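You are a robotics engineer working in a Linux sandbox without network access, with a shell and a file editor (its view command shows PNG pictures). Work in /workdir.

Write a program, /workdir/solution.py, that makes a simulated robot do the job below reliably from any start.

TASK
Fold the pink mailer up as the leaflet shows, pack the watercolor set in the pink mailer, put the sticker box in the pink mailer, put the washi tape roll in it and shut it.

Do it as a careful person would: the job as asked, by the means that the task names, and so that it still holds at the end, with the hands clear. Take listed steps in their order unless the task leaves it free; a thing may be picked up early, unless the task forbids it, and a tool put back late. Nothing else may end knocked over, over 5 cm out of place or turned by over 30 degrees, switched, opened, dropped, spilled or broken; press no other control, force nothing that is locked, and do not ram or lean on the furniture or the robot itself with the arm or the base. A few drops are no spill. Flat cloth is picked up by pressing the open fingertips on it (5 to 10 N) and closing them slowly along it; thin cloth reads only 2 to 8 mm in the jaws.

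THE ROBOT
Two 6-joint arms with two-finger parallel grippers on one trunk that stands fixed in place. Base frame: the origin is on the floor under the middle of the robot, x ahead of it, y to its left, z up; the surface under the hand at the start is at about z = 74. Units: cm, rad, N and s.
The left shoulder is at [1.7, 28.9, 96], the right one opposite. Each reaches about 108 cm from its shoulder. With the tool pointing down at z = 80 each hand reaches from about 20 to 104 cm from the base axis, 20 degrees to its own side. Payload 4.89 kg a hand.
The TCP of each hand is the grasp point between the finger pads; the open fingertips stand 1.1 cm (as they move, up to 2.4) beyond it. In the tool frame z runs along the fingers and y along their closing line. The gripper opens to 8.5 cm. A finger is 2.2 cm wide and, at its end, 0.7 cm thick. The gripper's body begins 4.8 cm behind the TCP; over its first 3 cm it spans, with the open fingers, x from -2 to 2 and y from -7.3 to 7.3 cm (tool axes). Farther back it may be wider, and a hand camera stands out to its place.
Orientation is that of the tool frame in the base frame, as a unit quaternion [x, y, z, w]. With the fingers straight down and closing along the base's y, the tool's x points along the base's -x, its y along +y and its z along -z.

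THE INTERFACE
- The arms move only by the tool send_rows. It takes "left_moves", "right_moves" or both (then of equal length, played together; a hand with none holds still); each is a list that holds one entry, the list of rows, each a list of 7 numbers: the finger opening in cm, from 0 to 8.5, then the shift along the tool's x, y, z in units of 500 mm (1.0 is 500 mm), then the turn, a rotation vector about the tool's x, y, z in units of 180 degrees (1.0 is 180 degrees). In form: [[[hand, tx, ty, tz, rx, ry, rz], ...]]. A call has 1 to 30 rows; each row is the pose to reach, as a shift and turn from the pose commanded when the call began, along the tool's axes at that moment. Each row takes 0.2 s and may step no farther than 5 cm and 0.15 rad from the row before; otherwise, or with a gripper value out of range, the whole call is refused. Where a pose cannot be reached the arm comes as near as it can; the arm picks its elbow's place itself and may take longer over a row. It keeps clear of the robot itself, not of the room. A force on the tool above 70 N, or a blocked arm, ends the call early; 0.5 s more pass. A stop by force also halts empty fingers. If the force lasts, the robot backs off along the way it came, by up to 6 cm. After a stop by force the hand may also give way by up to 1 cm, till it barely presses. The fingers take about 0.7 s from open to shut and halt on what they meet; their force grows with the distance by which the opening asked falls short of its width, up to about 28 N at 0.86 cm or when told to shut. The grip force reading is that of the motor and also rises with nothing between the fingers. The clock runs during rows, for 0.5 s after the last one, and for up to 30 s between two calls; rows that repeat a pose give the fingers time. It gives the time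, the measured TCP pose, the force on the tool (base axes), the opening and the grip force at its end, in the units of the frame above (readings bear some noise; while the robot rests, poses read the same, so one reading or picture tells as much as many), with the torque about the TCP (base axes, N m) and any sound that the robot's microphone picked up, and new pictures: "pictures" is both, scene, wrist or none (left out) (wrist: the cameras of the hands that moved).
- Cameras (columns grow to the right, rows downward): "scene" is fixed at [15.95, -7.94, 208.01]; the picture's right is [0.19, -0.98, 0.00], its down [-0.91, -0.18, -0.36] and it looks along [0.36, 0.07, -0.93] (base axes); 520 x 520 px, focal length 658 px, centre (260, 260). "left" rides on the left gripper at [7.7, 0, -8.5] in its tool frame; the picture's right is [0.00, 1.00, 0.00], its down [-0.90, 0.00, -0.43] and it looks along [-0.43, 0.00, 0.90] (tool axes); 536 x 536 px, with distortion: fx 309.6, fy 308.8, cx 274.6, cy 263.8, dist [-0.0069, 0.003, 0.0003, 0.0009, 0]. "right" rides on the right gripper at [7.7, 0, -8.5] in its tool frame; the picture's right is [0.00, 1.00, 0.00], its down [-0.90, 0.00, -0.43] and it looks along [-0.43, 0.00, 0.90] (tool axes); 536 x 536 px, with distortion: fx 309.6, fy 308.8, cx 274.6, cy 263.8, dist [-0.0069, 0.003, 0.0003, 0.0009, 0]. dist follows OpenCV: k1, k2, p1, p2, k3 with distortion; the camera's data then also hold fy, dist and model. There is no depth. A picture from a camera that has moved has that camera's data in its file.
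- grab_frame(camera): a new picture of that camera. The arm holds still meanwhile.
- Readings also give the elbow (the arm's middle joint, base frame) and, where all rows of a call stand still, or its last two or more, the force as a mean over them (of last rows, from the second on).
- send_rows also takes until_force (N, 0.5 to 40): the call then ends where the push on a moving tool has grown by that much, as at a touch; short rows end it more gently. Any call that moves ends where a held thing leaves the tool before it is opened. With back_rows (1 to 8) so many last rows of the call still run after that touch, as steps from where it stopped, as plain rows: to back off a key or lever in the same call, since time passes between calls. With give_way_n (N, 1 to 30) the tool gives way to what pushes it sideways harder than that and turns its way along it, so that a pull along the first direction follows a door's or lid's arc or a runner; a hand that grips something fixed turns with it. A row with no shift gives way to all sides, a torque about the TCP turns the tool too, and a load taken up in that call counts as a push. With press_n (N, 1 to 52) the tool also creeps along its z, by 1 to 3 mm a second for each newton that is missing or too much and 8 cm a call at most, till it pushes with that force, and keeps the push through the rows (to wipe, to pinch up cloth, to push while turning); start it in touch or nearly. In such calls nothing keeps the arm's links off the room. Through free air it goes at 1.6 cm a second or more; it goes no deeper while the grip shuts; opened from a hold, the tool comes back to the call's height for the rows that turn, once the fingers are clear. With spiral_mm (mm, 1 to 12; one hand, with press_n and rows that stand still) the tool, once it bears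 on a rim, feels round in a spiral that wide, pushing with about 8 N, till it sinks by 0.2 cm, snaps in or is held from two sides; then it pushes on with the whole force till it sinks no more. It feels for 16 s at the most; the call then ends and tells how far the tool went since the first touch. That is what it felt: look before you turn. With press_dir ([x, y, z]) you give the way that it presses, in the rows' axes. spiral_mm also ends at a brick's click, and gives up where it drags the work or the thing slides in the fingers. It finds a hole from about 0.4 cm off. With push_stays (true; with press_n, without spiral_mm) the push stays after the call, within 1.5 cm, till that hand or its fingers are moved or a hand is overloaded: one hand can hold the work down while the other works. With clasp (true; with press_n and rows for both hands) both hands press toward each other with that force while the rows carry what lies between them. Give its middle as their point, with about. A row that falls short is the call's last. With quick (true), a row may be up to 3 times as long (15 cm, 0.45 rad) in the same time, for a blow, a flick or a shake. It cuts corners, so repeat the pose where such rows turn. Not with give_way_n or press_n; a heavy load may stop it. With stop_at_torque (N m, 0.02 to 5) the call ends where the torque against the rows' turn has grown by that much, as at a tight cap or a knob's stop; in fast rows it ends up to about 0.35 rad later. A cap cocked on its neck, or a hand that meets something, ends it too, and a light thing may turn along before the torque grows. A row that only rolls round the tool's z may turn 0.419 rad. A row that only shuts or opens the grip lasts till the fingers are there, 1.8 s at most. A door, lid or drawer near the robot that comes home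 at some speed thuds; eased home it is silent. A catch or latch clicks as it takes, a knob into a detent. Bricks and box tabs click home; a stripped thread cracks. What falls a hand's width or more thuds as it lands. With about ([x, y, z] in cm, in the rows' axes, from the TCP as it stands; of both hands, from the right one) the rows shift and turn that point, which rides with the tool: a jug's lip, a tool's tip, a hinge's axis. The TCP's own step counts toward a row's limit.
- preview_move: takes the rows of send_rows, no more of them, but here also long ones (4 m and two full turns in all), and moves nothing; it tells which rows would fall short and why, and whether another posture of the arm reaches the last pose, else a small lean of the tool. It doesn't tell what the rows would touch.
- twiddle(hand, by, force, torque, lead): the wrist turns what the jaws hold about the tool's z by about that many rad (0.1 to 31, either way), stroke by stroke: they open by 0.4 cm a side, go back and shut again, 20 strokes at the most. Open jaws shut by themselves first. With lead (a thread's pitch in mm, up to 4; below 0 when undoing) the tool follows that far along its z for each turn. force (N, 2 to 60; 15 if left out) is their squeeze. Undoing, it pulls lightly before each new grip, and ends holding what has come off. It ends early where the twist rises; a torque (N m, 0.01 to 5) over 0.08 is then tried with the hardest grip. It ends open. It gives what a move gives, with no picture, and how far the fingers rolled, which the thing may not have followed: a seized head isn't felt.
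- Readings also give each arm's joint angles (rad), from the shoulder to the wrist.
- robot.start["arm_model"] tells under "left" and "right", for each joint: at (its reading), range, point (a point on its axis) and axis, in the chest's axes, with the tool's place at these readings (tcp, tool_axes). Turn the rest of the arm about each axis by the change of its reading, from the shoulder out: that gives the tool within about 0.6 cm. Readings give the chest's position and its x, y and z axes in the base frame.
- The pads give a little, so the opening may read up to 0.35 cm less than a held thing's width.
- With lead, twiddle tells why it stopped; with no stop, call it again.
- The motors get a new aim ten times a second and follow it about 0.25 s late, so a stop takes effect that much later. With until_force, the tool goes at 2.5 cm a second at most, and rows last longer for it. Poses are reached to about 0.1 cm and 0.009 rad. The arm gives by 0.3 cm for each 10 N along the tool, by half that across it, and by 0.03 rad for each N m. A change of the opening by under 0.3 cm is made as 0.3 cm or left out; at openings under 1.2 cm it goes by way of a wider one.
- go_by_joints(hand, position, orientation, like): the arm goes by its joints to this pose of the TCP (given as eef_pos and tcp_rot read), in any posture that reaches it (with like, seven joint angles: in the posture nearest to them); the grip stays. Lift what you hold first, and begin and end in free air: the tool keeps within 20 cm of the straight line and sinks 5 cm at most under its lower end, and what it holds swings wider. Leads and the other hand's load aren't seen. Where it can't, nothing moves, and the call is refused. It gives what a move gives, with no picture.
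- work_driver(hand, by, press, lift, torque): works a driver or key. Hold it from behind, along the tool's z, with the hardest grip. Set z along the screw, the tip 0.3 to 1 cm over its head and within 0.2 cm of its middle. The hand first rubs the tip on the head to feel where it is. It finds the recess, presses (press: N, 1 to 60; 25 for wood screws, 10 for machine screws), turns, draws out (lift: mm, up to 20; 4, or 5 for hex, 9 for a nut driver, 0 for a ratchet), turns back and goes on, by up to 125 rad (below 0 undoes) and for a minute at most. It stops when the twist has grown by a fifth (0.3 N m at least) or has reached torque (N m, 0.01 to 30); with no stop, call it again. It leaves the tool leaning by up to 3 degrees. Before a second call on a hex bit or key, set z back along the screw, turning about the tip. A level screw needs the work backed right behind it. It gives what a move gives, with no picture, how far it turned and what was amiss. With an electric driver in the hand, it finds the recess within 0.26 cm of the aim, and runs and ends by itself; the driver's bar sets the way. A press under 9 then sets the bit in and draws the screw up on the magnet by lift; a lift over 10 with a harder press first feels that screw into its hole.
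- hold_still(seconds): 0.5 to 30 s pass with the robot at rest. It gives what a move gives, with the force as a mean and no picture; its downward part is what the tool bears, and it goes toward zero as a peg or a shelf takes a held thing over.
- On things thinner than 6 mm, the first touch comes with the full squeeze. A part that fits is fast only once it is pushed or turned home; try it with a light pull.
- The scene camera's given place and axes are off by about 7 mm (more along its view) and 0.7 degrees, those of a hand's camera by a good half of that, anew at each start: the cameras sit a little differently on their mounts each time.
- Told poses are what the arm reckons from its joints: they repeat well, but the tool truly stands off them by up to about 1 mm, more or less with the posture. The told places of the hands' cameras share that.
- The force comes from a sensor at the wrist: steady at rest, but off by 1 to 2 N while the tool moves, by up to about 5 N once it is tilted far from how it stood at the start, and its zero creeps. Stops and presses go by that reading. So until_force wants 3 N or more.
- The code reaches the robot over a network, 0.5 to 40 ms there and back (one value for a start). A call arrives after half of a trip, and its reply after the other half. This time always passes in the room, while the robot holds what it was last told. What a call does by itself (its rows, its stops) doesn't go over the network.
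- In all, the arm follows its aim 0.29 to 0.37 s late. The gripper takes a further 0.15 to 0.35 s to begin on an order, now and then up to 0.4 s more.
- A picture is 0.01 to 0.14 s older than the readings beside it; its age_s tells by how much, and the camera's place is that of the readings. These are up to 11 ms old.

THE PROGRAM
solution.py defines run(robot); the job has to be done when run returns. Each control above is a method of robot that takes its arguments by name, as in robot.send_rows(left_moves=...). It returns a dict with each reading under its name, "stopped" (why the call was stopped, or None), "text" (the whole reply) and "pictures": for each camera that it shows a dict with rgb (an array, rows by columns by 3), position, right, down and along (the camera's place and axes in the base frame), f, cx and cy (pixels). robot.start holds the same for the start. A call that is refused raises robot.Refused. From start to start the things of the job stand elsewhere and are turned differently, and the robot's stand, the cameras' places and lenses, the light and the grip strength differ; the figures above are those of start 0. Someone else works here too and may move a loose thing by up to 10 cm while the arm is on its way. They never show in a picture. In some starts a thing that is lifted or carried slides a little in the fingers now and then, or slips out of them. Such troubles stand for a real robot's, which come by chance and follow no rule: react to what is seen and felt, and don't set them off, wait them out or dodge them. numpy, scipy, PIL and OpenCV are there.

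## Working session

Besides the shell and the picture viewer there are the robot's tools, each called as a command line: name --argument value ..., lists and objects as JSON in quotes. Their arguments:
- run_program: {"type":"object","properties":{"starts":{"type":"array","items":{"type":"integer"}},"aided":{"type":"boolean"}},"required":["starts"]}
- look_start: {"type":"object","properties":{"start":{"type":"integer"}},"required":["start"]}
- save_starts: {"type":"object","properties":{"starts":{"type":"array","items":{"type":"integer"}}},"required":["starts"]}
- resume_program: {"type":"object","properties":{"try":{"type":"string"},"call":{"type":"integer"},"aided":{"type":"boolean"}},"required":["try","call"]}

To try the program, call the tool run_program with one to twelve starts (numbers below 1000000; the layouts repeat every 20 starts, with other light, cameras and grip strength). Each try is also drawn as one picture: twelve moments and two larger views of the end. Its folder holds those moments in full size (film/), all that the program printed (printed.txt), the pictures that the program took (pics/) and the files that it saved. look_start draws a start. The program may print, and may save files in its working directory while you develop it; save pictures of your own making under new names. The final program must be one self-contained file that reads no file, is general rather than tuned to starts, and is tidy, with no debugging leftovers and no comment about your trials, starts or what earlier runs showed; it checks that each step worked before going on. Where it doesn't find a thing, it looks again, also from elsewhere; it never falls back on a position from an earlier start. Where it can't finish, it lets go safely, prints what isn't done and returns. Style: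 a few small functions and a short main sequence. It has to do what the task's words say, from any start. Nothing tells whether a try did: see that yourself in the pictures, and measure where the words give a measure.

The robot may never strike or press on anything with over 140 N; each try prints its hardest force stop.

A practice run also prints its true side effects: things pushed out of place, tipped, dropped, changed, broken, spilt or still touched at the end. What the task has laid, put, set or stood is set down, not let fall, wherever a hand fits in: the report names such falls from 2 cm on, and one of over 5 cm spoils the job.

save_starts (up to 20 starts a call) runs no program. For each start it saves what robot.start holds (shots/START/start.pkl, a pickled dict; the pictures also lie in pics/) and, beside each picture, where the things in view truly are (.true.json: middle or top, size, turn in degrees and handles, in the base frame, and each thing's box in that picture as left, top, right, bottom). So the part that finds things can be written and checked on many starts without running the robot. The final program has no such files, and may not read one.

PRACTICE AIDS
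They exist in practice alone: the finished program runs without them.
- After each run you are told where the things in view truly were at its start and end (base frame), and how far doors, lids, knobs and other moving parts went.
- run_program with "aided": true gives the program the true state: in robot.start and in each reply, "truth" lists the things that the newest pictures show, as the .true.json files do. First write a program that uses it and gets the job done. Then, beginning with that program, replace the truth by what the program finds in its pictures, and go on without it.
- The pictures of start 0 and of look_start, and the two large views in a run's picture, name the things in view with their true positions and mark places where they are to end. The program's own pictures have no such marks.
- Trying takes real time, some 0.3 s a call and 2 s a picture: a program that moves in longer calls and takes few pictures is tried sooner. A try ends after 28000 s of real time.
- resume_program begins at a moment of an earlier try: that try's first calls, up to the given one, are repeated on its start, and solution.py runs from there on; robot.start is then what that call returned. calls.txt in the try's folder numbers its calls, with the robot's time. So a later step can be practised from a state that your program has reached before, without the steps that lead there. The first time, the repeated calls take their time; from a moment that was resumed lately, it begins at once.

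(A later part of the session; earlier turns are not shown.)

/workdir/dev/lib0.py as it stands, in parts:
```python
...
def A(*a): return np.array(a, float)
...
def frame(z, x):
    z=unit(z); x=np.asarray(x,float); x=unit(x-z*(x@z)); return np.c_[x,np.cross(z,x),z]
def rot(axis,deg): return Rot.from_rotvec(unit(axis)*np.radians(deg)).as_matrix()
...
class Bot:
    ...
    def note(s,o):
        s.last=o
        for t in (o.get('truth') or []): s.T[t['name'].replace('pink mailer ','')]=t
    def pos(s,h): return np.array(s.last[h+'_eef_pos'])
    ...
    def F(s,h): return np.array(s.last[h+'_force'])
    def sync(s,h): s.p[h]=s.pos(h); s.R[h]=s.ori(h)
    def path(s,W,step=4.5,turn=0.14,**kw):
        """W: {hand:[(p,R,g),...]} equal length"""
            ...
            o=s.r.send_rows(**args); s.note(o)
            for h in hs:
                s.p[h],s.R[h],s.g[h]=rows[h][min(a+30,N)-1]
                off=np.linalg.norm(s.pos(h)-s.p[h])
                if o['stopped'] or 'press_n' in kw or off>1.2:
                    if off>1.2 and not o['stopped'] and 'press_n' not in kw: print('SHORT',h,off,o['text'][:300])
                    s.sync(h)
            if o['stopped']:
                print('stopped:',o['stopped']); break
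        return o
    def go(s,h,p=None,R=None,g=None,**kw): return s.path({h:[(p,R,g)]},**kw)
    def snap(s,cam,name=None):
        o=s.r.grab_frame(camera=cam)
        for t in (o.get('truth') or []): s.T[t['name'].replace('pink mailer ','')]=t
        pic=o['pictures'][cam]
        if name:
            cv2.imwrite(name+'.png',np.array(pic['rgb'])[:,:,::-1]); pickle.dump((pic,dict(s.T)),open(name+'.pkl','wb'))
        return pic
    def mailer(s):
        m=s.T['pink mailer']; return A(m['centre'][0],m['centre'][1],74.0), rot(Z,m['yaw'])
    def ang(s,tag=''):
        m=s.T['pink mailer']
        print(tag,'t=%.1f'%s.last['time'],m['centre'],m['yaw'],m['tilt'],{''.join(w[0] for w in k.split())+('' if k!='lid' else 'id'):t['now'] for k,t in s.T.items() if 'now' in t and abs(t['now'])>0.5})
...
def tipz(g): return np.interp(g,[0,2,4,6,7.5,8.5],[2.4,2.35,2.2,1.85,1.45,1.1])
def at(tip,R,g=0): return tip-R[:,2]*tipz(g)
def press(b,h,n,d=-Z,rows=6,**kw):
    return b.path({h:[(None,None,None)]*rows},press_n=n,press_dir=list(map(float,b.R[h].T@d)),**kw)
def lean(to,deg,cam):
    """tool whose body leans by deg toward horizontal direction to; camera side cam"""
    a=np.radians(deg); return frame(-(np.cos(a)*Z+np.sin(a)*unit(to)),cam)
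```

run_program --starts '[4]' --aided true

```text
start 4: the program ran to its end; ended at 93 s after 29 calls; force stops 0; side effects: fm box is still touched; picture: runs/009_start4/film.png
truly, at the start (base frame, cm): pink mailer middle [57.0, -1.8, 74.1], turned -63.0 degrees; watercolor set middle [68.1, 25.9, 74.8], turned -90.0 degrees; pink mailer inside top [57.3, -1.6, 74.3], turned -63.0 degrees; sticker box middle [48.5, -35.1, 74.8], turned 113.0 degrees; washi tape roll middle [47.4, -25.3, 74.8], turned 26.0 degrees; yellow painting t-shirt middle [64.7, -58.0, 76.2], its own corners (two of the hem, then the upper outer ends) [[59.6, -60.3, 74.3], [65.1, -57.4, 74.2], [67.9, -64.2, 74.1], [60.3, -46.5, 74.1]], the middle of its top edge [69.2, -54.5, 74.2], 22% lying open; pink mailer left back ear middle [59.8, 12.0, 74.1], turned to 0.0 degrees (shut 90.0, open 0.0); pink mailer left wall top middle [49.9, 12.2, 74.1], turned to 0.0 degrees (shut 90.0, open 0.0); pink mailer left outer wall middle [51.5, 9.0, 74.1], turned to -0.0 degrees (shut 90.0, open 0.0); pink mailer left inner wall middle [48.3, 15.4, 74.1], turned to 0.0 degrees (shut 90.0, open 0.0); pink mailer left lid wing middle [68.1, 15.2, 74.1], turned to 0.0 degrees (shut 90.0, open 0.0); pink mailer back wall middle [64.9, 2.3, 74.1], turned to -0.0 degrees (shut 90.0, open 0.0); pink mailer lid middle [72.7, 6.2, 74.1], turned to -0.0 degrees (shut 90.0, open 0.0); pink mailer left front ear middle [44.2, 4.1, 74.1], turned to -0.0 degrees (shut 90.0, open 0.0); pink mailer right inner wall middle [65.7, -18.9, 74.1], turned to 0.0 degrees (shut 90.0, open 0.0); pink mailer tuck flap middle [80.2, 10.0, 74.1], turned to -0.0 degrees (shut 90.0, open 0.0)
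truly, at the end (base frame, cm): pink mailer middle [57.1, -1.7, 74.1], turned -63.0 degrees; watercolor set middle [68.1, 25.9, 74.8], turned -90.0 degrees; pink mailer inside top [57.5, -1.5, 74.3], turned -63.0 degrees; sticker box middle [48.5, -35.1, 74.8], turned 113.0 degrees; washi tape roll middle [47.4, -25.3, 74.8], turned 26.0 degrees; pink mailer front wall middle [49.2, -5.7, 74.2], turned to 1.1 degrees (shut 90.0, open 0.0); pink mailer back wall middle [65.1, 2.4, 74.1], turned to -0.0 degrees (shut 90.0, open 0.0); pink mailer right front ear middle [54.4, -15.5, 74.2], turned to 0.0 degrees (shut 90.0, open 0.0); pink mailer right outer wall middle [62.7, -12.5, 74.2], turned to 0.0 degrees (shut 90.0, open 0.0); pink mailer left outer wall middle [51.6, 9.1, 74.2], turned to 0.0 degrees (shut 90.0, open 0.0); pink mailer left front ear middle [44.3, 4.1, 74.2], turned to 0.0 degrees (shut 90.0, open 0.0); pink mailer right back ear middle [69.9, -7.5, 74.2], turned to 0.0 degrees (shut 90.0, open 0.0); pink mailer left back ear middle [59.9, 12.1, 74.2], turned to 0.0 degrees (shut 90.0, open 0.0); pink mailer right wall top middle [64.3, -15.6, 74.2], turned to -0.0 degrees (shut 90.0, open 0.0); pink mailer left wall top middle [50.0, 12.3, 74.2], turned to -0.0 degrees (shut 90.0, open 0.0); pink mailer lid middle [72.8, 6.4, 74.1], turned to -0.0 degrees (shut 90.0, open 0.0)
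truly, parts that move: pink mailer left back ear turns from 90 (shut) to 0 (open) degrees: 0 at the start, 0 to 0 on the way, 0 at the end; pink mailer left wall top turns from 90 (shut) to 0 (open) degrees: 0 at the start, 0 to 0 on the way, -0 at the end; pink mailer left outer wall turns from 90 (shut) to 0 (open) degrees: -0 at the start, -0 to -0 on the way, 0 at the end; pink mailer left inner wall turns from 90 (shut) to 0 (open) degrees: 0 at the start, 0 to 0 on the way, 0 at the end; pink mailer left lid wing turns from 90 (shut) to 0 (open) degrees: 0 at the start, 0 to 0 on the way, 0 at the end; pink mailer back wall turns from 90 (shut) to 0 (open) degrees: -0 at the start, -0 to -0 on the way, -0 at the end; pink mailer lid turns from 90 (shut) to 0 (open) degrees: -0 at the start, -0 to -0 on the way, -0 at the end; pink mailer left front ear turns from 90 (shut) to 0 (open) degrees: -0 at the start, -0 to -0 on the way, 0 at the end
[-0.9  0.1 24.6] [ 0.07 -1.12  1.73]
[  2.98 -13.23   2.39] [ 0.32 -5.32  4.4 ]
[  2.97 -11.08   6.9 ] F[-0.18  0.31 -0.3 ] t=11.2 [57.1, -1.7, 74.1] -63.0 0 {'fw': 1.1}
a60 F[-0.59 -0.18  0.14] held 1.1 t=13.3 [57.1, -1.7, 74.1] -63.0 0 {'fw': 1.1}
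a75 F[-0.06  0.14  0.06] held 1.1 t=15.4 [57.1, -1.7, 74.1] -63.0 0 {'fw': 1.1}
a90 F[-0.15  0.35  0.58] held 1.1 t=19.1 [57.1, -1.7, 74.1] -63.0 0 {'fw': 1.1}
a105 F[-0.18 -0.24  0.06] held 1.1 t=23.8 [57.1, -1.7, 74.1] -63.0 0 {'fw': 1.1}
a120 F[ 0.08 -0.19  0.3 ] held 1.1 t=29.2 [57.1, -1.7, 74.1] -63.0 0 {'fw': 1.1}
a135 F[-0.8  -0.33 -0.34] held 1.1 t=34.5 [57.1, -1.7, 74.1] -63.0 0 {'fw': 1.1}
later t=41.5 [57.1, -1.7, 74.1] -63.0 0 {'fw': 1.1}
later t=62.1 [57.1, -1.7, 74.1] -63.0 0 {'fw': 1.1}
later t=92.7 [57.1, -1.7, 74.1] -63.0 0 {'fw': 1.1}
```

```bash
cd /workdir/dev; cat > e2.py <<'EOF'
def run(robot):
    b=Bot(robot); c,M=b.mailer()
    W=lambda x,y,z: c+M@A(x,y,z)
    RL=M@lean(A(0,1,0),50,Z)
    R=M@lean(-Y,8,X)
    b.path({'left':[(at(W(0,-2,12),RL,8.5),RL,8.5)],'right':[(at(W(3,-20,12),R),R,3.5)]})
    b.path({'left':[(at(W(0,-2,2.0),RL,8.5),RL,8.5)],'right':[(at(W(3,-14,3),R),R,3.5)]})
    o=press(b,'left',25,push_stays=True); print(b.F('left'),M.T@(b.pos('left')-c))
    r=6.45
    for face,n,sp in (('pad',4,1),('pad',8,1),('pad',8,0.2),('back',10,1),('back',14,1),('side',10,1)):
        c,M=b.mailer()
        if face=='pad': R=M@lean(-Y,8,X); g=3.5; off=M@rot(X,8)@A(0,1.75,0)+Z*0.1
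        if face=='back': R=M@frame(-Z,X); g=0; off=M@A(0,-0.7,0)
        if face=='side': R=M@frame(-Z,-Y); g=0; off=M@A(0,-1.1,0)
        b.go('right',at(W(3,-13.5,2),R,g)+off,R,g)
        b.go('right',at(W(3,-12.6,-0.1),R,g)+off)
        press(b,'right',n,M@Y,rows=10); print(face,n,sp,M.T@(b.pos('right')-c),M.T@b.F('right'))
        p=b.p['right']
        b.path({'right':[(p+M@A(0,0.02*n+r*(1-np.cos(a)),r*np.sin(a)),None,None) for a in np.radians(np.r_[0,np.arange(20,0,-6.7*sp)[::-1]])]},pictures='wrist'); b.ang(f'   {M.T@(b.pos("right")-c)} F{M.T@b.F("right")}')
        b.note(robot.hold_still(seconds=3)); b.snap('right'); b.ang('   3s')
        b.go('right',b.p['right']+M@A(0,-1,0.5),pictures='wrist'); b.ang('   rel')
EOF
./mk lib0.py e2.py
```

```text
(no output)
```

run_program --starts '[4]' --aided true

```text
start 4: the program ran to its end; ended at 73 s after 45 calls; force stops 1, the hardest at 70 N; side effects: fm box is still touched; picture: runs/010_start4/film.png
truly, at the start (base frame, cm): pink mailer middle [57.0, -1.8, 74.1], turned -63.0 degrees; watercolor set middle [68.1, 25.9, 74.8], turned -90.0 degrees; pink mailer inside top [57.3, -1.6, 74.3], turned -63.0 degrees; sticker box middle [48.5, -35.1, 74.8], turned 113.0 degrees; washi tape roll middle [47.4, -25.3, 74.8], turned 26.0 degrees; yellow painting t-shirt middle [64.7, -58.0, 76.2], its own corners (two of the hem, then the upper outer ends) [[59.6, -60.3, 74.3], [65.1, -57.4, 74.2], [67.9, -64.2, 74.1], [60.3, -46.5, 74.1]], the middle of its top edge [69.2, -54.5, 74.2], 22% lying open; pink mailer left back ear middle [59.8, 12.0, 74.1], turned to 0.0 degrees (shut 90.0, open 0.0); pink mailer left wall top middle [49.9, 12.2, 74.1], turned to 0.0 degrees (shut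 90.0, open 0.0); pink mailer left outer wall middle [51.5, 9.0, 74.1], turned to -0.0 degrees (shut 90.0, open 0.0); pink mailer left inner wall middle [48.3, 15.4, 74.1], turned to 0.0 degrees (shut 90.0, open 0.0); pink mailer left lid wing middle [68.1, 15.2, 74.1], turned to 0.0 degrees (shut 90.0, open 0.0); pink mailer back wall middle [64.9, 2.3, 74.1], turned to -0.0 degrees (shut 90.0, open 0.0); pink mailer lid middle [72.7, 6.2, 74.1], turned to -0.0 degrees (shut 90.0, open 0.0); pink mailer left front ear middle [44.2, 4.1, 74.1], turned to -0.0 degrees (shut 90.0, open 0.0); pink mailer right inner wall middle [65.7, -18.9, 74.1], turned to 0.0 degrees (shut 90.0, open 0.0); pink mailer tuck flap middle [80.2, 10.0, 74.1], turned to -0.0 degrees (shut 90.0, open 0.0)
truly, at the end (base frame, cm): pink mailer middle [59.0, 0.1, 74.2], turned -57.0 degrees; watercolor set middle [68.0, 26.0, 74.8], turned -90.0 degrees; pink mailer inside top [59.4, 0.4, 74.3], turned -57.0 degrees; sticker box middle [48.5, -35.1, 74.8], turned 113.0 degrees; washi tape roll middle [47.4, -25.3, 74.8], turned 26.0 degrees; pink mailer front wall middle [51.6, -4.7, 74.2], turned to 1.1 degrees (shut 90.0, open 0.0); pink mailer right front ear middle [57.6, -13.8, 74.2], turned to 0.0 degrees (shut 90.0, open 0.0); pink mailer right outer wall middle [65.6, -10.0, 74.2], turned to -0.0 degrees (shut 90.0, open 0.0); pink mailer left front ear middle [45.7, 4.7, 74.2], turned to 0.0 degrees (shut 90.0, open 0.0); pink mailer back wall middle [66.5, 5.0, 74.2], turned to -0.0 degrees (shut 90.0, open 0.0); pink mailer left outer wall middle [52.5, 10.3, 74.2], turned to 0.0 degrees (shut 90.0, open 0.0); pink mailer right wall top middle [67.5, -13.1, 74.2], turned to -0.0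 degrees (shut 90.0, open 0.0); pink mailer right back ear middle [72.4, -4.4, 74.2], turned to 0.0 degrees (shut 90.0, open 0.0); pink mailer left wall top middle [50.6, 13.3, 74.2], turned to 0.0 degrees (shut 90.0, open 0.0); pink mailer left back ear middle [60.5, 14.1, 74.2], turned to 0.0 degrees (shut 90.0, open 0.0); pink mailer right inner wall middle [69.4, -16.0, 74.2], turned to 0.0 degrees (shut 90.0, open 0.0)
truly, parts that move: pink mailer left back ear turns from 90 (shut) to 0 (open) degrees: 0 at the start, 0 to 0 on the way, 0 at the end; pink mailer left wall top turns from 90 (shut) to 0 (open) degrees: 0 at the start, 0 to 0 on the way, 0 at the end; pink mailer left outer wall turns from 90 (shut) to 0 (open) degrees: -0 at the start, -0 to -0 on the way, 0 at the end; pink mailer left inner wall turns from 90 (shut) to 0 (open) degrees: 0 at the start, 0 to 0 on the way, 0 at the end; pink mailer left lid wing turns from 90 (shut) to 0 (open) degrees: 0 at the start, 0 to 0 on the way, 0 at the end; pink mailer back wall turns from 90 (shut) to 0 (open) degrees: -0 at the start, -0 to -0 on the way, -0 at the end; pink mailer lid turns from 90 (shut) to 0 (open) degrees: -0 at the start, -0 to -0 on the way, 0 at the end; pink mailer left front ear turns from 90 (shut) to 0 (open) degrees: -0 at the start, -0 to -0 on the way, 0 at the end
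[-2.6  2.4 26.2] [ 0.07 -1.09  1.76]
pad 4 1 [  2.91 -10.81   2.58] [-0.01 -1.12  3.1 ]
   [  2.98 -10.35   4.73] F[-0.31  0.05  0.  ] t=12.5 [57.0, -1.8, 74.1] -63.0 0 {}
   3s t=16.0 [57.0, -1.8, 74.1] -63.0 0 {}
   rel t=16.9 [57.0, -1.8, 74.1] -63.0 0 {}
pad 8 1 [  3.03 -10.66   2.57] [-1.96 -4.28  5.9 ]
   [  2.99 -10.04   4.58] F[-0.18 -0.36  0.1 ] t=22.8 [57.1, -1.7, 74.1] -63.0 0 {}
   3s t=26.3 [57.1, -1.7, 74.1] -63.0 0 {}
   rel t=27.2 [57.1, -1.7, 74.1] -63.0 0 {}
pad 8 0.2 [  3.   -10.94   2.57] [ 1.02 -6.58 11.7 ]
   [  3.04 -10.26   4.47] F[ 0.23  0.22 -0.2 ] t=35.4 [57.1, -1.7, 74.1] -63.0 0 {}
   3s t=38.9 [57.1, -1.7, 74.1] -63.0 0 {}
   rel t=39.8 [57.1, -1.7, 74.1] -63.0 0 {}
stopped: stopped in row 1 (right hand): the force on the tool passed its limit at 70 N (the readings are from after the stop); the commanded pose is now the measured one
back 10 1 [  3.06 -12.     2.4 ] [ 0.08 -1.39  0.3 ]
   [  3.05 -11.42   4.54] F[-0.85  0.1  -0.2 ] t=46.4 [57.8, -1.1, 74.1] -61.0 0 {'fw': 1.1}
   3s t=49.9 [57.8, -1.1, 74.1] -61.0 0 {'fw': 1.1}
   rel t=50.8 [57.8, -1.1, 74.1] -61.0 0 {'fw': 1.1}
back 14 1 [  3.02 -11.83   2.39] [ 0.   -4.12  5.8 ]
   [  2.97 -11.04   4.49] F[-0.32 -0.17  0.3 ] t=56.8 [58.7, -0.3, 74.1] -59.0 0 {'fw': 1.2}
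   3s t=60.3 [58.7, -0.3, 74.1] -59.0 0 {'fw': 1.2}
   rel t=61.2 [58.7, -0.3, 74.1] -59.0 0 {'fw': 1.2}
side 10 1 [  3.01 -12.99   2.39] [-0.04 -6.86  7.6 ]
   [  2.98 -12.26   4.37] F[-0.36 -0.02 -0.1 ] t=68.9 [59.0, 0.1, 74.2] -57.0 0 {'fw': 1.1}
   3s t=72.5 [59.0, 0.1, 74.2] -57.0 0 {'fw': 1.1}
   rel t=73.4 [59.0, 0.1, 74.2] -57.0 0 {'fw': 1.1}
```

```bash
cd /workdir/dev; cat > e2.py <<'EOF'
def run(robot):
    b=Bot(robot); c,M=b.mailer()
    W=lambda x,y,z: c+M@A(x,y,z)
    RL=M@lean(A(0,1,0),50,Z)
    R=M@lean(-Y,8,X)
    b.path({'left':[(at(W(0,-2,12),RL,8.5),RL,8.5)],'right':[(at(W(3,-20,12),R),R,3.5)]})
    b.path({'left':[(at(W(0,-2,2.0),RL,8.5),RL,8.5)],'right':[(at(W(3,-14,3),R),R,3.5)]})
    o=press(b,'left',30,push_stays=True); print([k for k in o if k not in robot.start],o['text'][:0])
    r=6.45
    for face,d in (('pad',0.1),('pad',0.25),('pad0',0.2),('back',0.1),('back',0.25),('side',0.1),('side',0.25)):
        c,M=b.mailer()
        if face=='pad': R=M@lean(-Y,8,X); g=3.5; off=M@rot(X,8)@A(0,1.75,0)+Z*0.1
        if face=='pad0': R=M@lean(-Y,4,X); g=6; off=M@rot(X,4)@A(0,3,0)+Z*0.05
        if face=='back': R=M@frame(-Z,X); g=0; off=M@A(0,-0.7,0)
        if face=='side': R=M@frame(-Z,-Y); g=0; off=M@A(0,-1.1,0)
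        b.go('right',at(W(3,-13.5,2),R,g)+off,R,g)
        b.go('right',at(W(3,-12.8,0.4),R,g)+off); b.sync('right')
        b.go('right',at(W(3,-12.8,-0.6),R,g)+off,until_force=3); z=b.pos('right')[2]; b.go('right',b.p['right']+Z*0.03); f0=b.F('right')
        b.go('right',b.p['right']+M@A(0,1.5,0),until_force=4); q=M.T@(b.pos('right')-c); print(face,d,'z',z-(at(W(3,0,0),R,g)+off)[2],f0,'edge',M.T@(b.pos('right')-off+R[:,2]*tipz(g)-c),M.T@b.F('right'))
        p=b.p['right']
        b.path({'right':[(p+M@A(0,d+r*(1-np.cos(a)),r*np.sin(a)),None,None) for a in np.radians([0,0,6,13,20])]},pictures='wrist'); b.ang(f'   {M.T@(b.pos("right")-p)} F{M.T@b.F("right")}')
        b.note(robot.hold_still(seconds=3)); b.snap('right'); b.ang('   3s')
        b.go('right',b.p['right']+M@A(0,-1,0.5),pictures='wrist'); b.ang('   rel')
EOF
sed -i "s/print('stopped:',o\['stopped'\]); break/(print('stopped:',o['stopped'][:110]) if 'as much as was asked' not in o['stopped'] else 0); break/" lib0.py
./mk lib0.py e2.py
```

```text
(no output)
```

run_program --starts '[4]' --aided true

```text
start 4: the program ran to its end; ended at 88 s after 66 calls; force stops 0; side effects: fm box is still touched; picture: runs/011_start4/film.png
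truly, at the start (base frame, cm): pink mailer middle [57.0, -1.8, 74.1], turned -63.0 degrees; watercolor set middle [68.1, 25.9, 74.8], turned -90.0 degrees; pink mailer inside top [57.3, -1.6, 74.3], turned -63.0 degrees; sticker box middle [48.5, -35.1, 74.8], turned 113.0 degrees; washi tape roll middle [47.4, -25.3, 74.8], turned 26.0 degrees; yellow painting t-shirt middle [64.7, -58.0, 76.2], its own corners (two of the hem, then the upper outer ends) [[59.6, -60.3, 74.3], [65.1, -57.4, 74.2], [67.9, -64.2, 74.1], [60.3, -46.5, 74.1]], the middle of its top edge [69.2, -54.5, 74.2], 22% lying open; pink mailer left back ear middle [59.8, 12.0, 74.1], turned to 0.0 degrees (shut 90.0, open 0.0); pink mailer left wall top middle [49.9, 12.2, 74.1], turned to 0.0 degrees (shut 90.0, open 0.0); pink mailer left outer wall middle [51.5, 9.0, 74.1], turned to -0.0 degrees (shut 90.0, open 0.0); pink mailer left inner wall middle [48.3, 15.4, 74.1], turned to 0.0 degrees (shut 90.0, open 0.0); pink mailer left lid wing middle [68.1, 15.2, 74.1], turned to 0.0 degrees (shut 90.0, open 0.0); pink mailer back wall middle [64.9, 2.3, 74.1], turned to -0.0 degrees (shut 90.0, open 0.0); pink mailer lid middle [72.7, 6.2, 74.1], turned to -0.0 degrees (shut 90.0, open 0.0); pink mailer left front ear middle [44.2, 4.1, 74.1], turned to -0.0 degrees (shut 90.0, open 0.0); pink mailer right inner wall middle [65.7, -18.9, 74.1], turned to 0.0 degrees (shut 90.0, open 0.0); pink mailer tuck flap middle [80.2, 10.0, 74.1], turned to -0.0 degrees (shut 90.0, open 0.0)
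truly, at the end (base frame, cm): pink mailer middle [57.1, -1.7, 74.1], turned -63.0 degrees; watercolor set middle [68.1, 25.9, 74.8], turned -90.0 degrees; pink mailer inside top [57.4, -1.6, 74.3], turned -63.0 degrees; sticker box middle [48.5, -35.1, 74.8], turned 113.0 degrees; washi tape roll middle [47.4, -25.3, 74.8], turned 26.0 degrees; pink mailer front wall middle [49.2, -5.8, 74.2], turned to 0.0 degrees (shut 90.0, open 0.0); pink mailer back wall middle [65.0, 2.3, 74.1], turned to 0.0 degrees (shut 90.0, open 0.0); pink mailer right front ear middle [54.3, -15.5, 74.2], turned to 0.0 degrees (shut 90.0, open 0.0); pink mailer right outer wall middle [62.6, -12.5, 74.2], turned to 0.0 degrees (shut 90.0, open 0.0); pink mailer left outer wall middle [51.5, 9.0, 74.2], turned to 0.0 degrees (shut 90.0, open 0.0); pink mailer left front ear middle [44.2, 4.1, 74.2], turned to 0.0 degrees (shut 90.0, open 0.0); pink mailer right back ear middle [69.9, -7.6, 74.2], turned to 0.0 degrees (shut 90.0, open 0.0); pink mailer left back ear middle [59.9, 12.0, 74.2], turned to 0.0 degrees (shut 90.0, open 0.0); pink mailer right wall top middle [64.2, -15.7, 74.2], turned to -0.0 degrees (shut 90.0, open 0.0); pink mailer left wall top middle [49.9, 12.2, 74.2], turned to -0.0 degrees (shut 90.0, open 0.0); pink mailer lid middle [72.8, 6.3, 74.1], turned to -0.0 degrees (shut 90.0, open 0.0)
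truly, parts that move: pink mailer left back ear turns from 90 (shut) to 0 (open) degrees: 0 at the start, 0 to 0 on the way, 0 at the end; pink mailer left wall top turns from 90 (shut) to 0 (open) degrees: 0 at the start, 0 to 0 on the way, -0 at the end; pink mailer left outer wall turns from 90 (shut) to 0 (open) degrees: -0 at the start, -0 to -0 on the way, 0 at the end; pink mailer left inner wall turns from 90 (shut) to 0 (open) degrees: 0 at the start, 0 to 0 on the way, 0 at the end; pink mailer left lid wing turns from 90 (shut) to 0 (open) degrees: 0 at the start, 0 to 0 on the way, 0 at the end; pink mailer back wall turns from 90 (shut) to 0 (open) degrees: -0 at the start, -0 to -0 on the way, 0 at the end; pink mailer lid turns from 90 (shut) to 0 (open) degrees: -0 at the start, -0 to -0 on the way, -0 at the end; pink mailer left front ear turns from 90 (shut) to 0 (open) degrees: -0 at the start, -0 to -0 on the way, 0 at the end
['left_mean force', 'left_still pressing with', 'right_mean force', "left joints allow a turn about the tool's z of"] 
pad 0.1 z 0.020722269510613955 [0.4 0.  0.5] edge [  2.99 -12.28   0.01] [-0.26  0.58  1.4 ]
   [0.01 0.5  2.21] F[-0.18  0.31  0.1 ] t=13.2 [57.0, -1.8, 74.1] -63.0 0 {}
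   3s t=16.8 [57.0, -1.8, 74.1] -63.0 0 {}
   rel t=17.6 [57.0, -1.8, 74.1] -63.0 0 {}
pad 0.25 z 0.040722269510609976 [-0.4 -0.5  0.4] edge [  3.01 -12.08   0.03] [-0.1 -1.3  0.4]
   [-0.03  0.65  2.15] F[ 0.27 -0.36  0.2 ] t=24.2 [57.0, -1.8, 74.1] -63.0 0 {}
   3s t=27.8 [57.0, -1.8, 74.1] -63.0 0 {}
   rel t=28.6 [57.0, -1.8, 74.1] -63.0 0 {}
pad0 0.2 z 0.005237085786944817 [-0.1 -1.   2.6] edge [  2.94 -12.4    0.04] [-0.76  0.05  0.8 ]
   [0.12 0.61 2.2 ] F[-0.18  0.31 -0.5 ] t=37.4 [57.0, -1.8, 74.1] -63.0 0 {}
   3s t=40.9 [57.0, -1.8, 74.1] -63.0 0 {}
   rel t=41.8 [57.0, -1.8, 74.1] -63.0 0 {}
back 0.1 z -0.010000000000005116 [0.1 0.7 0. ] edge [  3.01 -12.19   0.  ] [-0.22  0.9   0.  ]
   [0.02 0.48 2.19] F[-0.22  0.   -0.1 ] t=48.9 [57.0, -1.8, 74.1] -63.0 0 {}
   3s t=52.5 [57.0, -1.8, 74.1] -63.0 0 {}
   rel t=53.3 [57.0, -1.8, 74.1] -63.0 0 {}
back 0.25 z -0.030000000000001137 [-0.2  0.6  0.2] edge [  2.97 -12.32   0.01] [-0.62  0.32  0.3 ]
   [0.06 0.58 2.22] F[-0.71  0.81 -0.4 ] t=59.9 [57.0, -1.8, 74.1] -63.0 0 {}
   3s t=63.4 [57.0, -1.8, 74.1] -63.0 0 {}
   rel t=64.3 [57.0, -1.8, 74.1] -63.0 0 {}
side 0.1 z -0.030000000000001137 [-0.6  0.   0.8] edge [  2.96 -12.39   0.  ] [-1.39  0.14  0.8 ]
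   [0.03 0.49 2.2 ] F[-0.54  0.05  0.2 ] t=73.0 [57.0, -1.8, 74.1] -63.0 0 {}
   3s t=76.5 [57.0, -1.8, 74.1] -63.0 0 {}
   rel t=77.4 [57.0, -1.8, 74.1] -63.0 0 {}
side 0.25 z -0.04000000000000625 [0.3 0.6 1. ] edge [  3.02 -12.33  -0.01] [-0.53  0.27  0.6 ]
   [0.02 0.59 2.19] F[-0.81 -0.04 -0.3 ] t=83.9 [57.1, -1.7, 74.1] -63.0 0 {}
   3s t=87.4 [57.1, -1.7, 74.1] -63.0 0 {}
   rel t=88.3 [57.1, -1.7, 74.1] -63.0 0 {}
```

```bash
cd /workdir/dev; cat > e2.py <<'EOF'
def run(robot):
    b=Bot(robot); c,M=b.mailer()
    W=lambda x,y,z: c+M@A(x,y,z)
    RL=M@lean(A(0,1,0),50,Z)
    R=M@lean(-Y,8,X)
    b.path({'left':[(at(W(0,-2,12),RL,8.5),RL,8.5)],'right':[(at(W(3,-20,12),R),R,3.5)]})
    b.path({'left':[(at(W(0,-2,2.0),RL,8.5),RL,8.5)],'right':[(at(W(3,-14,3),R),R,3.5)]})
    o=press(b,'left',30,push_stays=True)
    r=6.45
    for face,d in (('pad',0.2),('pad',0.4),('pad',0.7),('back',0.2),('back',0.4),('back',0.7),('side',0.2),('side',0.4)):
        c,M=b.mailer()
        if face=='pad': R=M@lean(-Y,4,X); g=6; off=M@rot(X,4)@A(0,3,0)+Z*0.05
        if face=='back': R=M@frame(-Z,X); g=0; off=M@A(0,-0.7,0)
        if face=='side': R=M@frame(-Z,-Y); g=0; off=M@A(0,-1.1,0)
        b.go('right',at(W(3,-13.5,2),R,g)+off,R,g)
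        b.go('right',at(W(3,-12.8,0.02),R,g)+off); f0=b.F('right')
        b.go('right',at(W(3,-12.1+d,0.02),R,g)+off,step=0.3); print(face,d,f0,'edge',M.T@(b.pos('right')-off+R[:,2]*tipz(g)-c),M.T@b.F('right'),b.last['right_grip_width'])
        p=b.p['right']
        b.path({'right':[(p+M@A(0,r*(1-np.cos(a)),r*np.sin(a)),None,None) for a in np.radians([6,13,20])]},pictures='wrist'); b.ang(f'   {M.T@(b.pos("right")-p)} F{M.T@b.F("right")}')
        if b.T['front wall']['now']>3: b.note(robot.hold_still(seconds=3)); b.snap('right'); b.ang('   3s')
        b.go('right',b.p['right']+M@A(0,-1,0.5),pictures='wrist'); 
EOF
./mk lib0.py e2.py
```

```text
(no output)
```

run_program --starts '[4]' --aided true

```text
start 4: the program ran to its end; ended at 73 s after 55 calls; force stops 0; side effects: fm box is still touched; picture: runs/012_start4/film.png
truly, at the start (base frame, cm): pink mailer middle [57.0, -1.8, 74.1], turned -63.0 degrees; watercolor set middle [68.1, 25.9, 74.8], turned -90.0 degrees; pink mailer inside top [57.3, -1.6, 74.3], turned -63.0 degrees; sticker box middle [48.5, -35.1, 74.8], turned 113.0 degrees; washi tape roll middle [47.4, -25.3, 74.8], turned 26.0 degrees; yellow painting t-shirt middle [64.7, -58.0, 76.2], its own corners (two of the hem, then the upper outer ends) [[59.6, -60.3, 74.3], [65.1, -57.4, 74.2], [67.9, -64.2, 74.1], [60.3, -46.5, 74.1]], the middle of its top edge [69.2, -54.5, 74.2], 22% lying open; pink mailer left back ear middle [59.8, 12.0, 74.1], turned to 0.0 degrees (shut 90.0, open 0.0); pink mailer left wall top middle [49.9, 12.2, 74.1], turned to 0.0 degrees (shut 90.0, open 0.0); pink mailer left outer wall middle [51.5, 9.0, 74.1], turned to -0.0 degrees (shut 90.0, open 0.0); pink mailer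 left inner wall middle [48.3, 15.4, 74.1], turned to 0.0 degrees (shut 90.0, open 0.0); pink mailer left lid wing middle [68.1, 15.2, 74.1], turned to 0.0 degrees (shut 90.0, open 0.0); pink mailer back wall middle [64.9, 2.3, 74.1], turned to -0.0 degrees (shut 90.0, open 0.0); pink mailer lid middle [72.7, 6.2, 74.1], turned to -0.0 degrees (shut 90.0, open 0.0); pink mailer left front ear middle [44.2, 4.1, 74.1], turned to -0.0 degrees (shut 90.0, open 0.0); pink mailer right inner wall middle [65.7, -18.9, 74.1], turned to 0.0 degrees (shut 90.0, open 0.0); pink mailer tuck flap middle [80.2, 10.0, 74.1], turned to -0.0 degrees (shut 90.0, open 0.0)
truly, at the end (base frame, cm): pink mailer middle [57.8, -1.1, 74.1], turned -61.0 degrees; watercolor set middle [68.1, 25.9, 74.8], turned -90.0 degrees; pink mailer inside top [58.2, -1.0, 74.3], turned -61.0 degrees; sticker box middle [48.5, -35.1, 74.8], turned 113.0 degrees; washi tape roll middle [47.4, -25.3, 74.8], turned 26.0 degrees; pink mailer front wall middle [50.2, -5.4, 74.9], turned to 14.3 degrees (shut 90.0, open 0.0); pink mailer right front ear middle [55.7, -15.0, 74.9], turned to 0.0 degrees (shut 90.0, open 0.0); pink mailer back wall middle [65.6, 3.2, 74.2], turned to 0.0 degrees (shut 90.0, open 0.0); pink mailer right outer wall middle [63.8, -11.7, 74.2], turned to 0.1 degrees (shut 90.0, open 0.0); pink mailer left outer wall middle [51.9, 9.4, 74.2], turned to 0.5 degrees (shut 90.0, open 0.0); pink mailer left front ear middle [44.9, 4.2, 74.9], turned to 0.0 degrees (shut 90.0, open 0.0); pink mailer right back ear middle [70.9, -6.4, 74.2], turned to 0.0 degrees (shut 90.0, open 0.0); pink mailer left back ear middle [60.1, 12.7, 74.2], turned to 0.0 degrees (shut 90.0, open 0.0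); pink mailer right wall top middle [65.5, -14.8, 74.2], turned to 0.0 degrees (shut 90.0, open 0.0); pink mailer left wall top middle [50.2, 12.5, 74.2], turned to -0.0 degrees (shut 90.0, open 0.0); pink mailer right inner wall middle [67.2, -17.9, 74.2], turned to 0.0 degrees (shut 90.0, open 0.0)
truly, parts that move: pink mailer left back ear turns from 90 (shut) to 0 (open) degrees: 0 at the start, 0 to 0 on the way, 0 at the end; pink mailer left wall top turns from 90 (shut) to 0 (open) degrees: 0 at the start, 0 to 0 on the way, -0 at the end; pink mailer left outer wall turns from 90 (shut) to 0 (open) degrees: -0 at the start, -0 to 0.5 on the way, 0.5 at the end; pink mailer left inner wall turns from 90 (shut) to 0 (open) degrees: 0 at the start, 0 to 0 on the way, 0 at the end; pink mailer left lid wing turns from 90 (shut) to 0 (open) degrees: 0 at the start, 0 to 0 on the way, 0 at the end; pink mailer back wall turns from 90 (shut) to 0 (open) degrees: -0 at the start, -0 to -0 on the way, 0 at the end; pink mailer lid turns from 90 (shut) to 0 (open) degrees: -0 at the start, -0 to -0 on the way, -0 at the end; pink mailer left front ear turns from 90 (shut) to 0 (open) degrees: -0 at the start, -0 to -0 on the way, 0 at the end
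pad 0.2 [0.4 0.9 0.9] edge [  2.93 -12.11  -0.  ] [-1.91 -4.19 -0.1 ] 6.04
   [-0.05  0.34  2.28] F[ 0.27 -0.14 -0.1 ] t=11.7 [57.0, -1.8, 74.1] -63.0 0 {}
pad 0.4 [-0.2  0.1  0.5] edge [  2.94 -12.03  -0.03] [ 1.1  -8.64  0.8 ] 6.12
   [-0.08  0.33  2.26] F[-0.4   0.09  0.  ] t=17.0 [57.1, -1.7, 74.1] -63.0 0 {}
pad 0.7 [-0.2  0.5  0.7] edge [  2.97 -11.84  -0.04] [ 1.22 -9.94  1.9 ] 6.12
   [-0.03 -0.01  2.09] F[  1.48 -10.97   0.1 ] t=22.4 [57.2, -1.6, 74.1] -63.0 0 {'fw': 19.4}
   3s t=26.0 [57.3, -1.6, 74.1] -63.0 0 {'fw': 19.6}
back 0.2 [-0.8  0.4  0.2] edge [  3.   -12.36   0.  ] [  1.86 -14.64   3.3 ] 0.0
   [-0.02  0.08  2.14] F[ 0.12 -7.69 -1.1 ] t=31.4 [57.4, -1.5, 74.1] -62.0 0 {'fw': 23.3}
   3s t=35.0 [57.4, -1.5, 74.1] -62.0 0 {'fw': 23.7}
back 0.4 [-0.4  0.3  0.5] edge [  3.07 -12.4    0.  ] [  2.52 -19.12   3.8 ] 0.0
   [ 0.02 -0.    2.15] F[  3.43 -11.45   0.9 ] t=40.2 [57.6, -1.4, 74.1] -62.0 0 {'fw': 27.3}
   3s t=43.8 [57.6, -1.4, 74.1] -62.0 0 {'fw': 27.5}
back 0.7 [-0.3  0.2  0.6] edge [  3.02 -12.22   0.  ] [  2.7  -22.61   4.5 ] 0.0
   [0.03 0.01 2.26] F[  1.34 -10.68   2.7 ] t=49.2 [57.9, -1.1, 74.1] -61.0 0 {'fw': 31.4}
   3s t=52.8 [57.9, -1.1, 74.1] -61.0 0 {'fw': 31.6}
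side 0.2 [-0.1  0.3  0.9] edge [  2.96 -12.04   0.04] [-0.7  -3.73  0.9 ] 0.0
   [-0.08  0.29  2.14] F[-0.06 -2.37 -0.7 ] t=60.2 [57.9, -1.1, 74.1] -61.0 0 {'fw': 25.2}
   3s t=63.7 [57.9, -1.1, 74.1] -61.0 0 {'fw': 25.2}
side 0.4 [-0.2  0.1  0.5] edge [  2.96 -11.93   0.05] [ 0.97 -6.71  1.2 ] 0.0
   [-0.08  0.25  2.16] F[ 0.1  -2.91 -0.4 ] t=69.0 [57.8, -1.1, 74.1] -61.0 0 {'fw': 27.3}
   3s t=72.5 [57.8, -1.1, 74.1] -61.0 0 {'fw': 27.3}
```

```bash
cd /workdir/dev; cat > e2.py <<'EOF'
def run(robot):
    b=Bot(robot); c,M=b.mailer()
    W=lambda x,y,z: c+M@A(x,y,z)
    RL=M@lean(A(0,1,0),50,Z)
    R=M@frame(-Z,-Y); g=0; off=M@A(0,-1.1,0)
    b.path({'left':[(at(W(0,-1,12),RL,8.5),RL,8.5)],'right':[(at(W(3,-20,12),R),R,0)]})
    b.path({'left':[(at(W(0,-1,2.0),RL,8.5),RL,8.5)],'right':[(at(W(3,-14,3),R),R,0)]})
    o=press(b,'left',35,push_stays=True)
    r=6.45; d=0.7
    b.go('right',at(W(2.5,-12.8,0.02),R,g)+off)
    b.go('right',at(W(2.5,-12.1+d,0.02),R,g)+off,step=0.3); print('edge',M.T@(b.pos('right')-off+R[:,2]*tipz(g)-c),M.T@b.F('right'))
    p=b.p['right']
    b.path({'right':[(p+M@A(0,r*(1-np.cos(a)),r*np.sin(a)),None,None) for a in np.radians([6,13,20,30])]},pictures='wrist'); b.ang(f'   {M.T@(b.pos("right")-p)} F{M.T@b.F("right")}')
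    b.go('right',b.p['right']+M@A(0,-2,0),pictures='wrist'); b.ang('rel')
    c,M=b.mailer()
    for a in (45,60,75,90,105,120,135):
        a0=np.radians(b.T['front wall']['now'])
        z=3.5 if a<125 else 3.0
        if a<90:
            b.go('right',at(W(2.5,-13,r*np.sin(a0)-0.7),R)+off)
            b.path({'right':[(at(W(2.5,-5.65-r*np.cos(t)-0.1,r*np.sin(t)-0.8),R)+off,None,None) for t in np.linspace(a0,np.radians(a),8)]},pictures='wrist')
        else: 
            b.go('right',at(W(2.5,-13,z),R)+off)
            y=-5.65-z/np.tan(np.radians(a))-0.15/np.sin(np.radians(a))
            b.go('right',at(W(2.5,y,z),R)+off,step=1,pictures='wrist')
        b.note(robot.hold_still(seconds=0.5)); s=f'a{a} F{M.T@np.array(b.last["right_mean force"])} held {b.T["front wall"]["now"]}'
        b.go('right',b.p['right']-M@Y*6,step=1,pictures='wrist')
        b.ang(s)
    for t in (5,20,30):
        b.note(robot.hold_still(seconds=t)); b.snap('right'); b.ang('later')
EOF
./mk lib0.py e2.py
```

```text
(no output)
```

run_program --starts '[4]' --aided true

```text
start 4: the program ran to its end; ended at 112 s after 41 calls; force stops 2, the hardest at 70 N; side effects: fm box is still touched; picture: runs/013_start4/film.png
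truly, at the start (base frame, cm): pink mailer middle [57.0, -1.8, 74.1], turned -63.0 degrees; watercolor set middle [68.1, 25.9, 74.8], turned -90.0 degrees; pink mailer inside top [57.3, -1.6, 74.3], turned -63.0 degrees; sticker box middle [48.5, -35.1, 74.8], turned 113.0 degrees; washi tape roll middle [47.4, -25.3, 74.8], turned 26.0 degrees; yellow painting t-shirt middle [64.7, -58.0, 76.2], its own corners (two of the hem, then the upper outer ends) [[59.6, -60.3, 74.3], [65.1, -57.4, 74.2], [67.9, -64.2, 74.1], [60.3, -46.5, 74.1]], the middle of its top edge [69.2, -54.5, 74.2], 22% lying open; pink mailer left back ear middle [59.8, 12.0, 74.1], turned to 0.0 degrees (shut 90.0, open 0.0); pink mailer left wall top middle [49.9, 12.2, 74.1], turned to 0.0 degrees (shut 90.0, open 0.0); pink mailer left outer wall middle [51.5, 9.0, 74.1], turned to -0.0 degrees (shut 90.0, open 0.0); pink mailer left inner wall middle [48.3, 15.4, 74.1], turned to 0.0 degrees (shut 90.0, open 0.0); pink mailer left lid wing middle [68.1, 15.2, 74.1], turned to 0.0 degrees (shut 90.0, open 0.0); pink mailer back wall middle [64.9, 2.3, 74.1], turned to -0.0 degrees (shut 90.0, open 0.0); pink mailer lid middle [72.7, 6.2, 74.1], turned to -0.0 degrees (shut 90.0, open 0.0); pink mailer left front ear middle [44.2, 4.1, 74.1], turned to -0.0 degrees (shut 90.0, open 0.0); pink mailer right inner wall middle [65.7, -18.9, 74.1], turned to 0.0 degrees (shut 90.0, open 0.0); pink mailer tuck flap middle [80.2, 10.0, 74.1], turned to -0.0 degrees (shut 90.0, open 0.0)
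truly, at the end (base frame, cm): pink mailer middle [57.5, -1.6, 74.1], turned -63.0 degrees; watercolor set middle [68.1, 25.9, 74.8], turned -90.0 degrees; pink mailer inside top [57.8, -1.4, 74.3], turned -63.0 degrees; sticker box middle [48.5, -35.1, 74.8], turned 113.0 degrees; washi tape roll middle [47.4, -25.3, 74.8], turned 26.0 degrees; pink mailer front wall middle [49.6, -5.6, 74.2], turned to 0.8 degrees (shut 90.0, open 0.0); pink mailer back wall middle [65.4, 2.5, 74.1], turned to -0.0 degrees (shut 90.0, open 0.0); pink mailer right front ear middle [54.7, -15.4, 74.2], turned to 0.0 degrees (shut 90.0, open 0.0); pink mailer right outer wall middle [63.0, -12.3, 74.2], turned to 0.0 degrees (shut 90.0, open 0.0); pink mailer left outer wall middle [51.9, 9.2, 74.2], turned to 0.1 degrees (shut 90.0, open 0.0); pink mailer left front ear middle [44.6, 4.2, 74.2], turned to 0.0 degrees (shut 90.0, open 0.0); pink mailer right back ear middle [70.3, -7.3, 74.2], turned to 0.0 degrees (shut 90.0, open 0.0); pink mailer left back ear middle [60.2, 12.2, 74.2], turned to 0.0 degrees (shut 90.0, open 0.0); pink mailer right wall top middle [64.7, -15.5, 74.2], turned to -0.0 degrees (shut 90.0, open 0.0); pink mailer left wall top middle [50.3, 12.4, 74.2], turned to -0.0 degrees (shut 90.0, open 0.0); pink mailer lid middle [73.2, 6.5, 74.1], turned to 0.0 degrees (shut 90.0, open 0.0)
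truly, parts that move: pink mailer left back ear turns from 90 (shut) to 0 (open) degrees: 0 at the start, 0 to 0 on the way, 0 at the end; pink mailer left wall top turns from 90 (shut) to 0 (open) degrees: 0 at the start, 0 to 0 on the way, -0 at the end; pink mailer left outer wall turns from 90 (shut) to 0 (open) degrees: -0 at the start, -0 to 0.2 on the way, 0.1 at the end; pink mailer left inner wall turns from 90 (shut) to 0 (open) degrees: 0 at the start, 0 to 0 on the way, 0 at the end; pink mailer left lid wing turns from 90 (shut) to 0 (open) degrees: 0 at the start, 0 to 0 on the way, 0 at the end; pink mailer back wall turns from 90 (shut) to 0 (open) degrees: -0 at the start, -0 to -0 on the way, -0 at the end; pink mailer lid turns from 90 (shut) to 0 (open) degrees: -0 at the start, -0 to -0 on the way, 0 at the end; pink mailer left front ear turns from 90 (shut) to 0 (open) degrees: -0 at the start, -0 to -0 on the way, 0 at the end
edge [  2.5  -11.84   0.  ] [  1.12 -11.68   2.7 ]
   [0.02 0.89 3.22] F[-0.18  0.31  0.4 ] t=10.3 [57.3, -1.6, 74.1] -63.0 0 {}
rel t=11.2 [57.3, -1.6, 74.1] -63.0 0 {}
a45 F[-0.11  0.07 -0.17] held 0.6 t=17.1 [57.3, -1.6, 74.1] -63.0 0 {'fw': 0.6}
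stopped: stopped in row 2 (right hand): the force on the tool passed its limit at 70 N (the readings are from after the
a60 F[-0.51 -0.01  0.08] held 0.8 t=23.5 [57.3, -1.6, 74.1] -63.0 0 {'fw': 0.8}
stopped: stopped in row 2 (right hand): the force on the tool passed its limit at 70 N (the readings are from after the
a75 F[-0.57 -0.29  0.15] held 0.8 t=29.8 [57.5, -1.6, 74.1] -63.0 0 {'fw': 0.8}
a90 F[-0.25  0.22  0.  ] held 0.8 t=36.6 [57.5, -1.6, 74.1] -63.0 0 {'fw': 0.8}
a105 F[-0.47 -0.26  0.01] held 0.8 t=42.8 [57.5, -1.6, 74.1] -63.0 0 {'fw': 0.8}
a120 F[-0.61 -0.31  0.27] held 0.8 t=49.2 [57.5, -1.6, 74.1] -63.0 0 {'fw': 0.8}
a135 F[-0.15 -6.32  0.11] held 0.8 t=55.7 [57.5, -1.6, 74.1] -63.0 0 {'fw': 0.8}
later t=61.3 [57.5, -1.6, 74.1] -63.0 0 {'fw': 0.8}
later t=81.9 [57.5, -1.6, 74.1] -63.0 0 {'fw': 0.8}
later t=112.5 [57.5, -1.6, 74.1] -63.0 0 {'fw': 0.8}
```

```bash
cd /workdir/dev; cat > e2.py <<'EOF'
def run(robot):
    b=Bot(robot); c,M=b.mailer()
    W=lambda x,y,z: c+M@A(x,y,z)
    RL=M@lean(A(0,1,0),50,Z)
    R=M@lean(-Y,8,X)
    b.path({'left':[(at(W(0,-2,12),RL,8.5),RL,8.5)],'right':[(at(W(3,-20,12),R),R,3.5)]})
    b.path({'left':[(at(W(0,-2,2.0),RL,8.5),RL,8.5)],'right':[(at(W(3,-14,3),R),R,3.5)]})
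    o=press(b,'left',35,push_stays=True)
    r=6.45
    for face,al,d in (('side',0,0.4),('side',6,0.4),('back',0,0.4),('pad',4,0.4),('pad',12,0.4)):
        c,M=b.mailer()
        if face=='pad': R=M@lean(-Y,al,X); g=6; off=M@rot(X,al)@A(0,3,0)+Z*0.7*np.sin(np.radians(al))
        if face=='back': R=M@frame(-Z,X); g=0; off=M@A(0,-0.7,0)
        if face=='side': R=M@lean(-Y,al,-Y); g=0; off=M@A(0,-1.1,0)+Z*1.1*np.sin(np.radians(al))
        b.go('right',at(W(3,-13.5,2),R,g)+off,R,g)
        b.go('right',at(W(3,-12.8,0.03),R,g)+off); f0=b.F('right'); print(face,al)
        for z in (0.03,0.2,0.4,0.7,1.1):
            b.go('right',at(W(3,-12.1+d+z*z/13,z),R,g)+off,step=0.3,pictures='wrist'); b.note(robot.hold_still(seconds=0.5))
            print('   ',(M.T@(b.pos('right')-off+R[:,2]*tipz(g)-c))[1:],(M.T@(b.last['right_mean force']-f0))[1:],b.T['front wall']['now'],b.T['pink mailer']['tilt'])
        b.go('right',b.p['right']+M@A(0,-1,0.5),pictures='wrist'); b.ang('  rel')
EOF
./mk lib0.py e2.py
```

```text
(no output)
```

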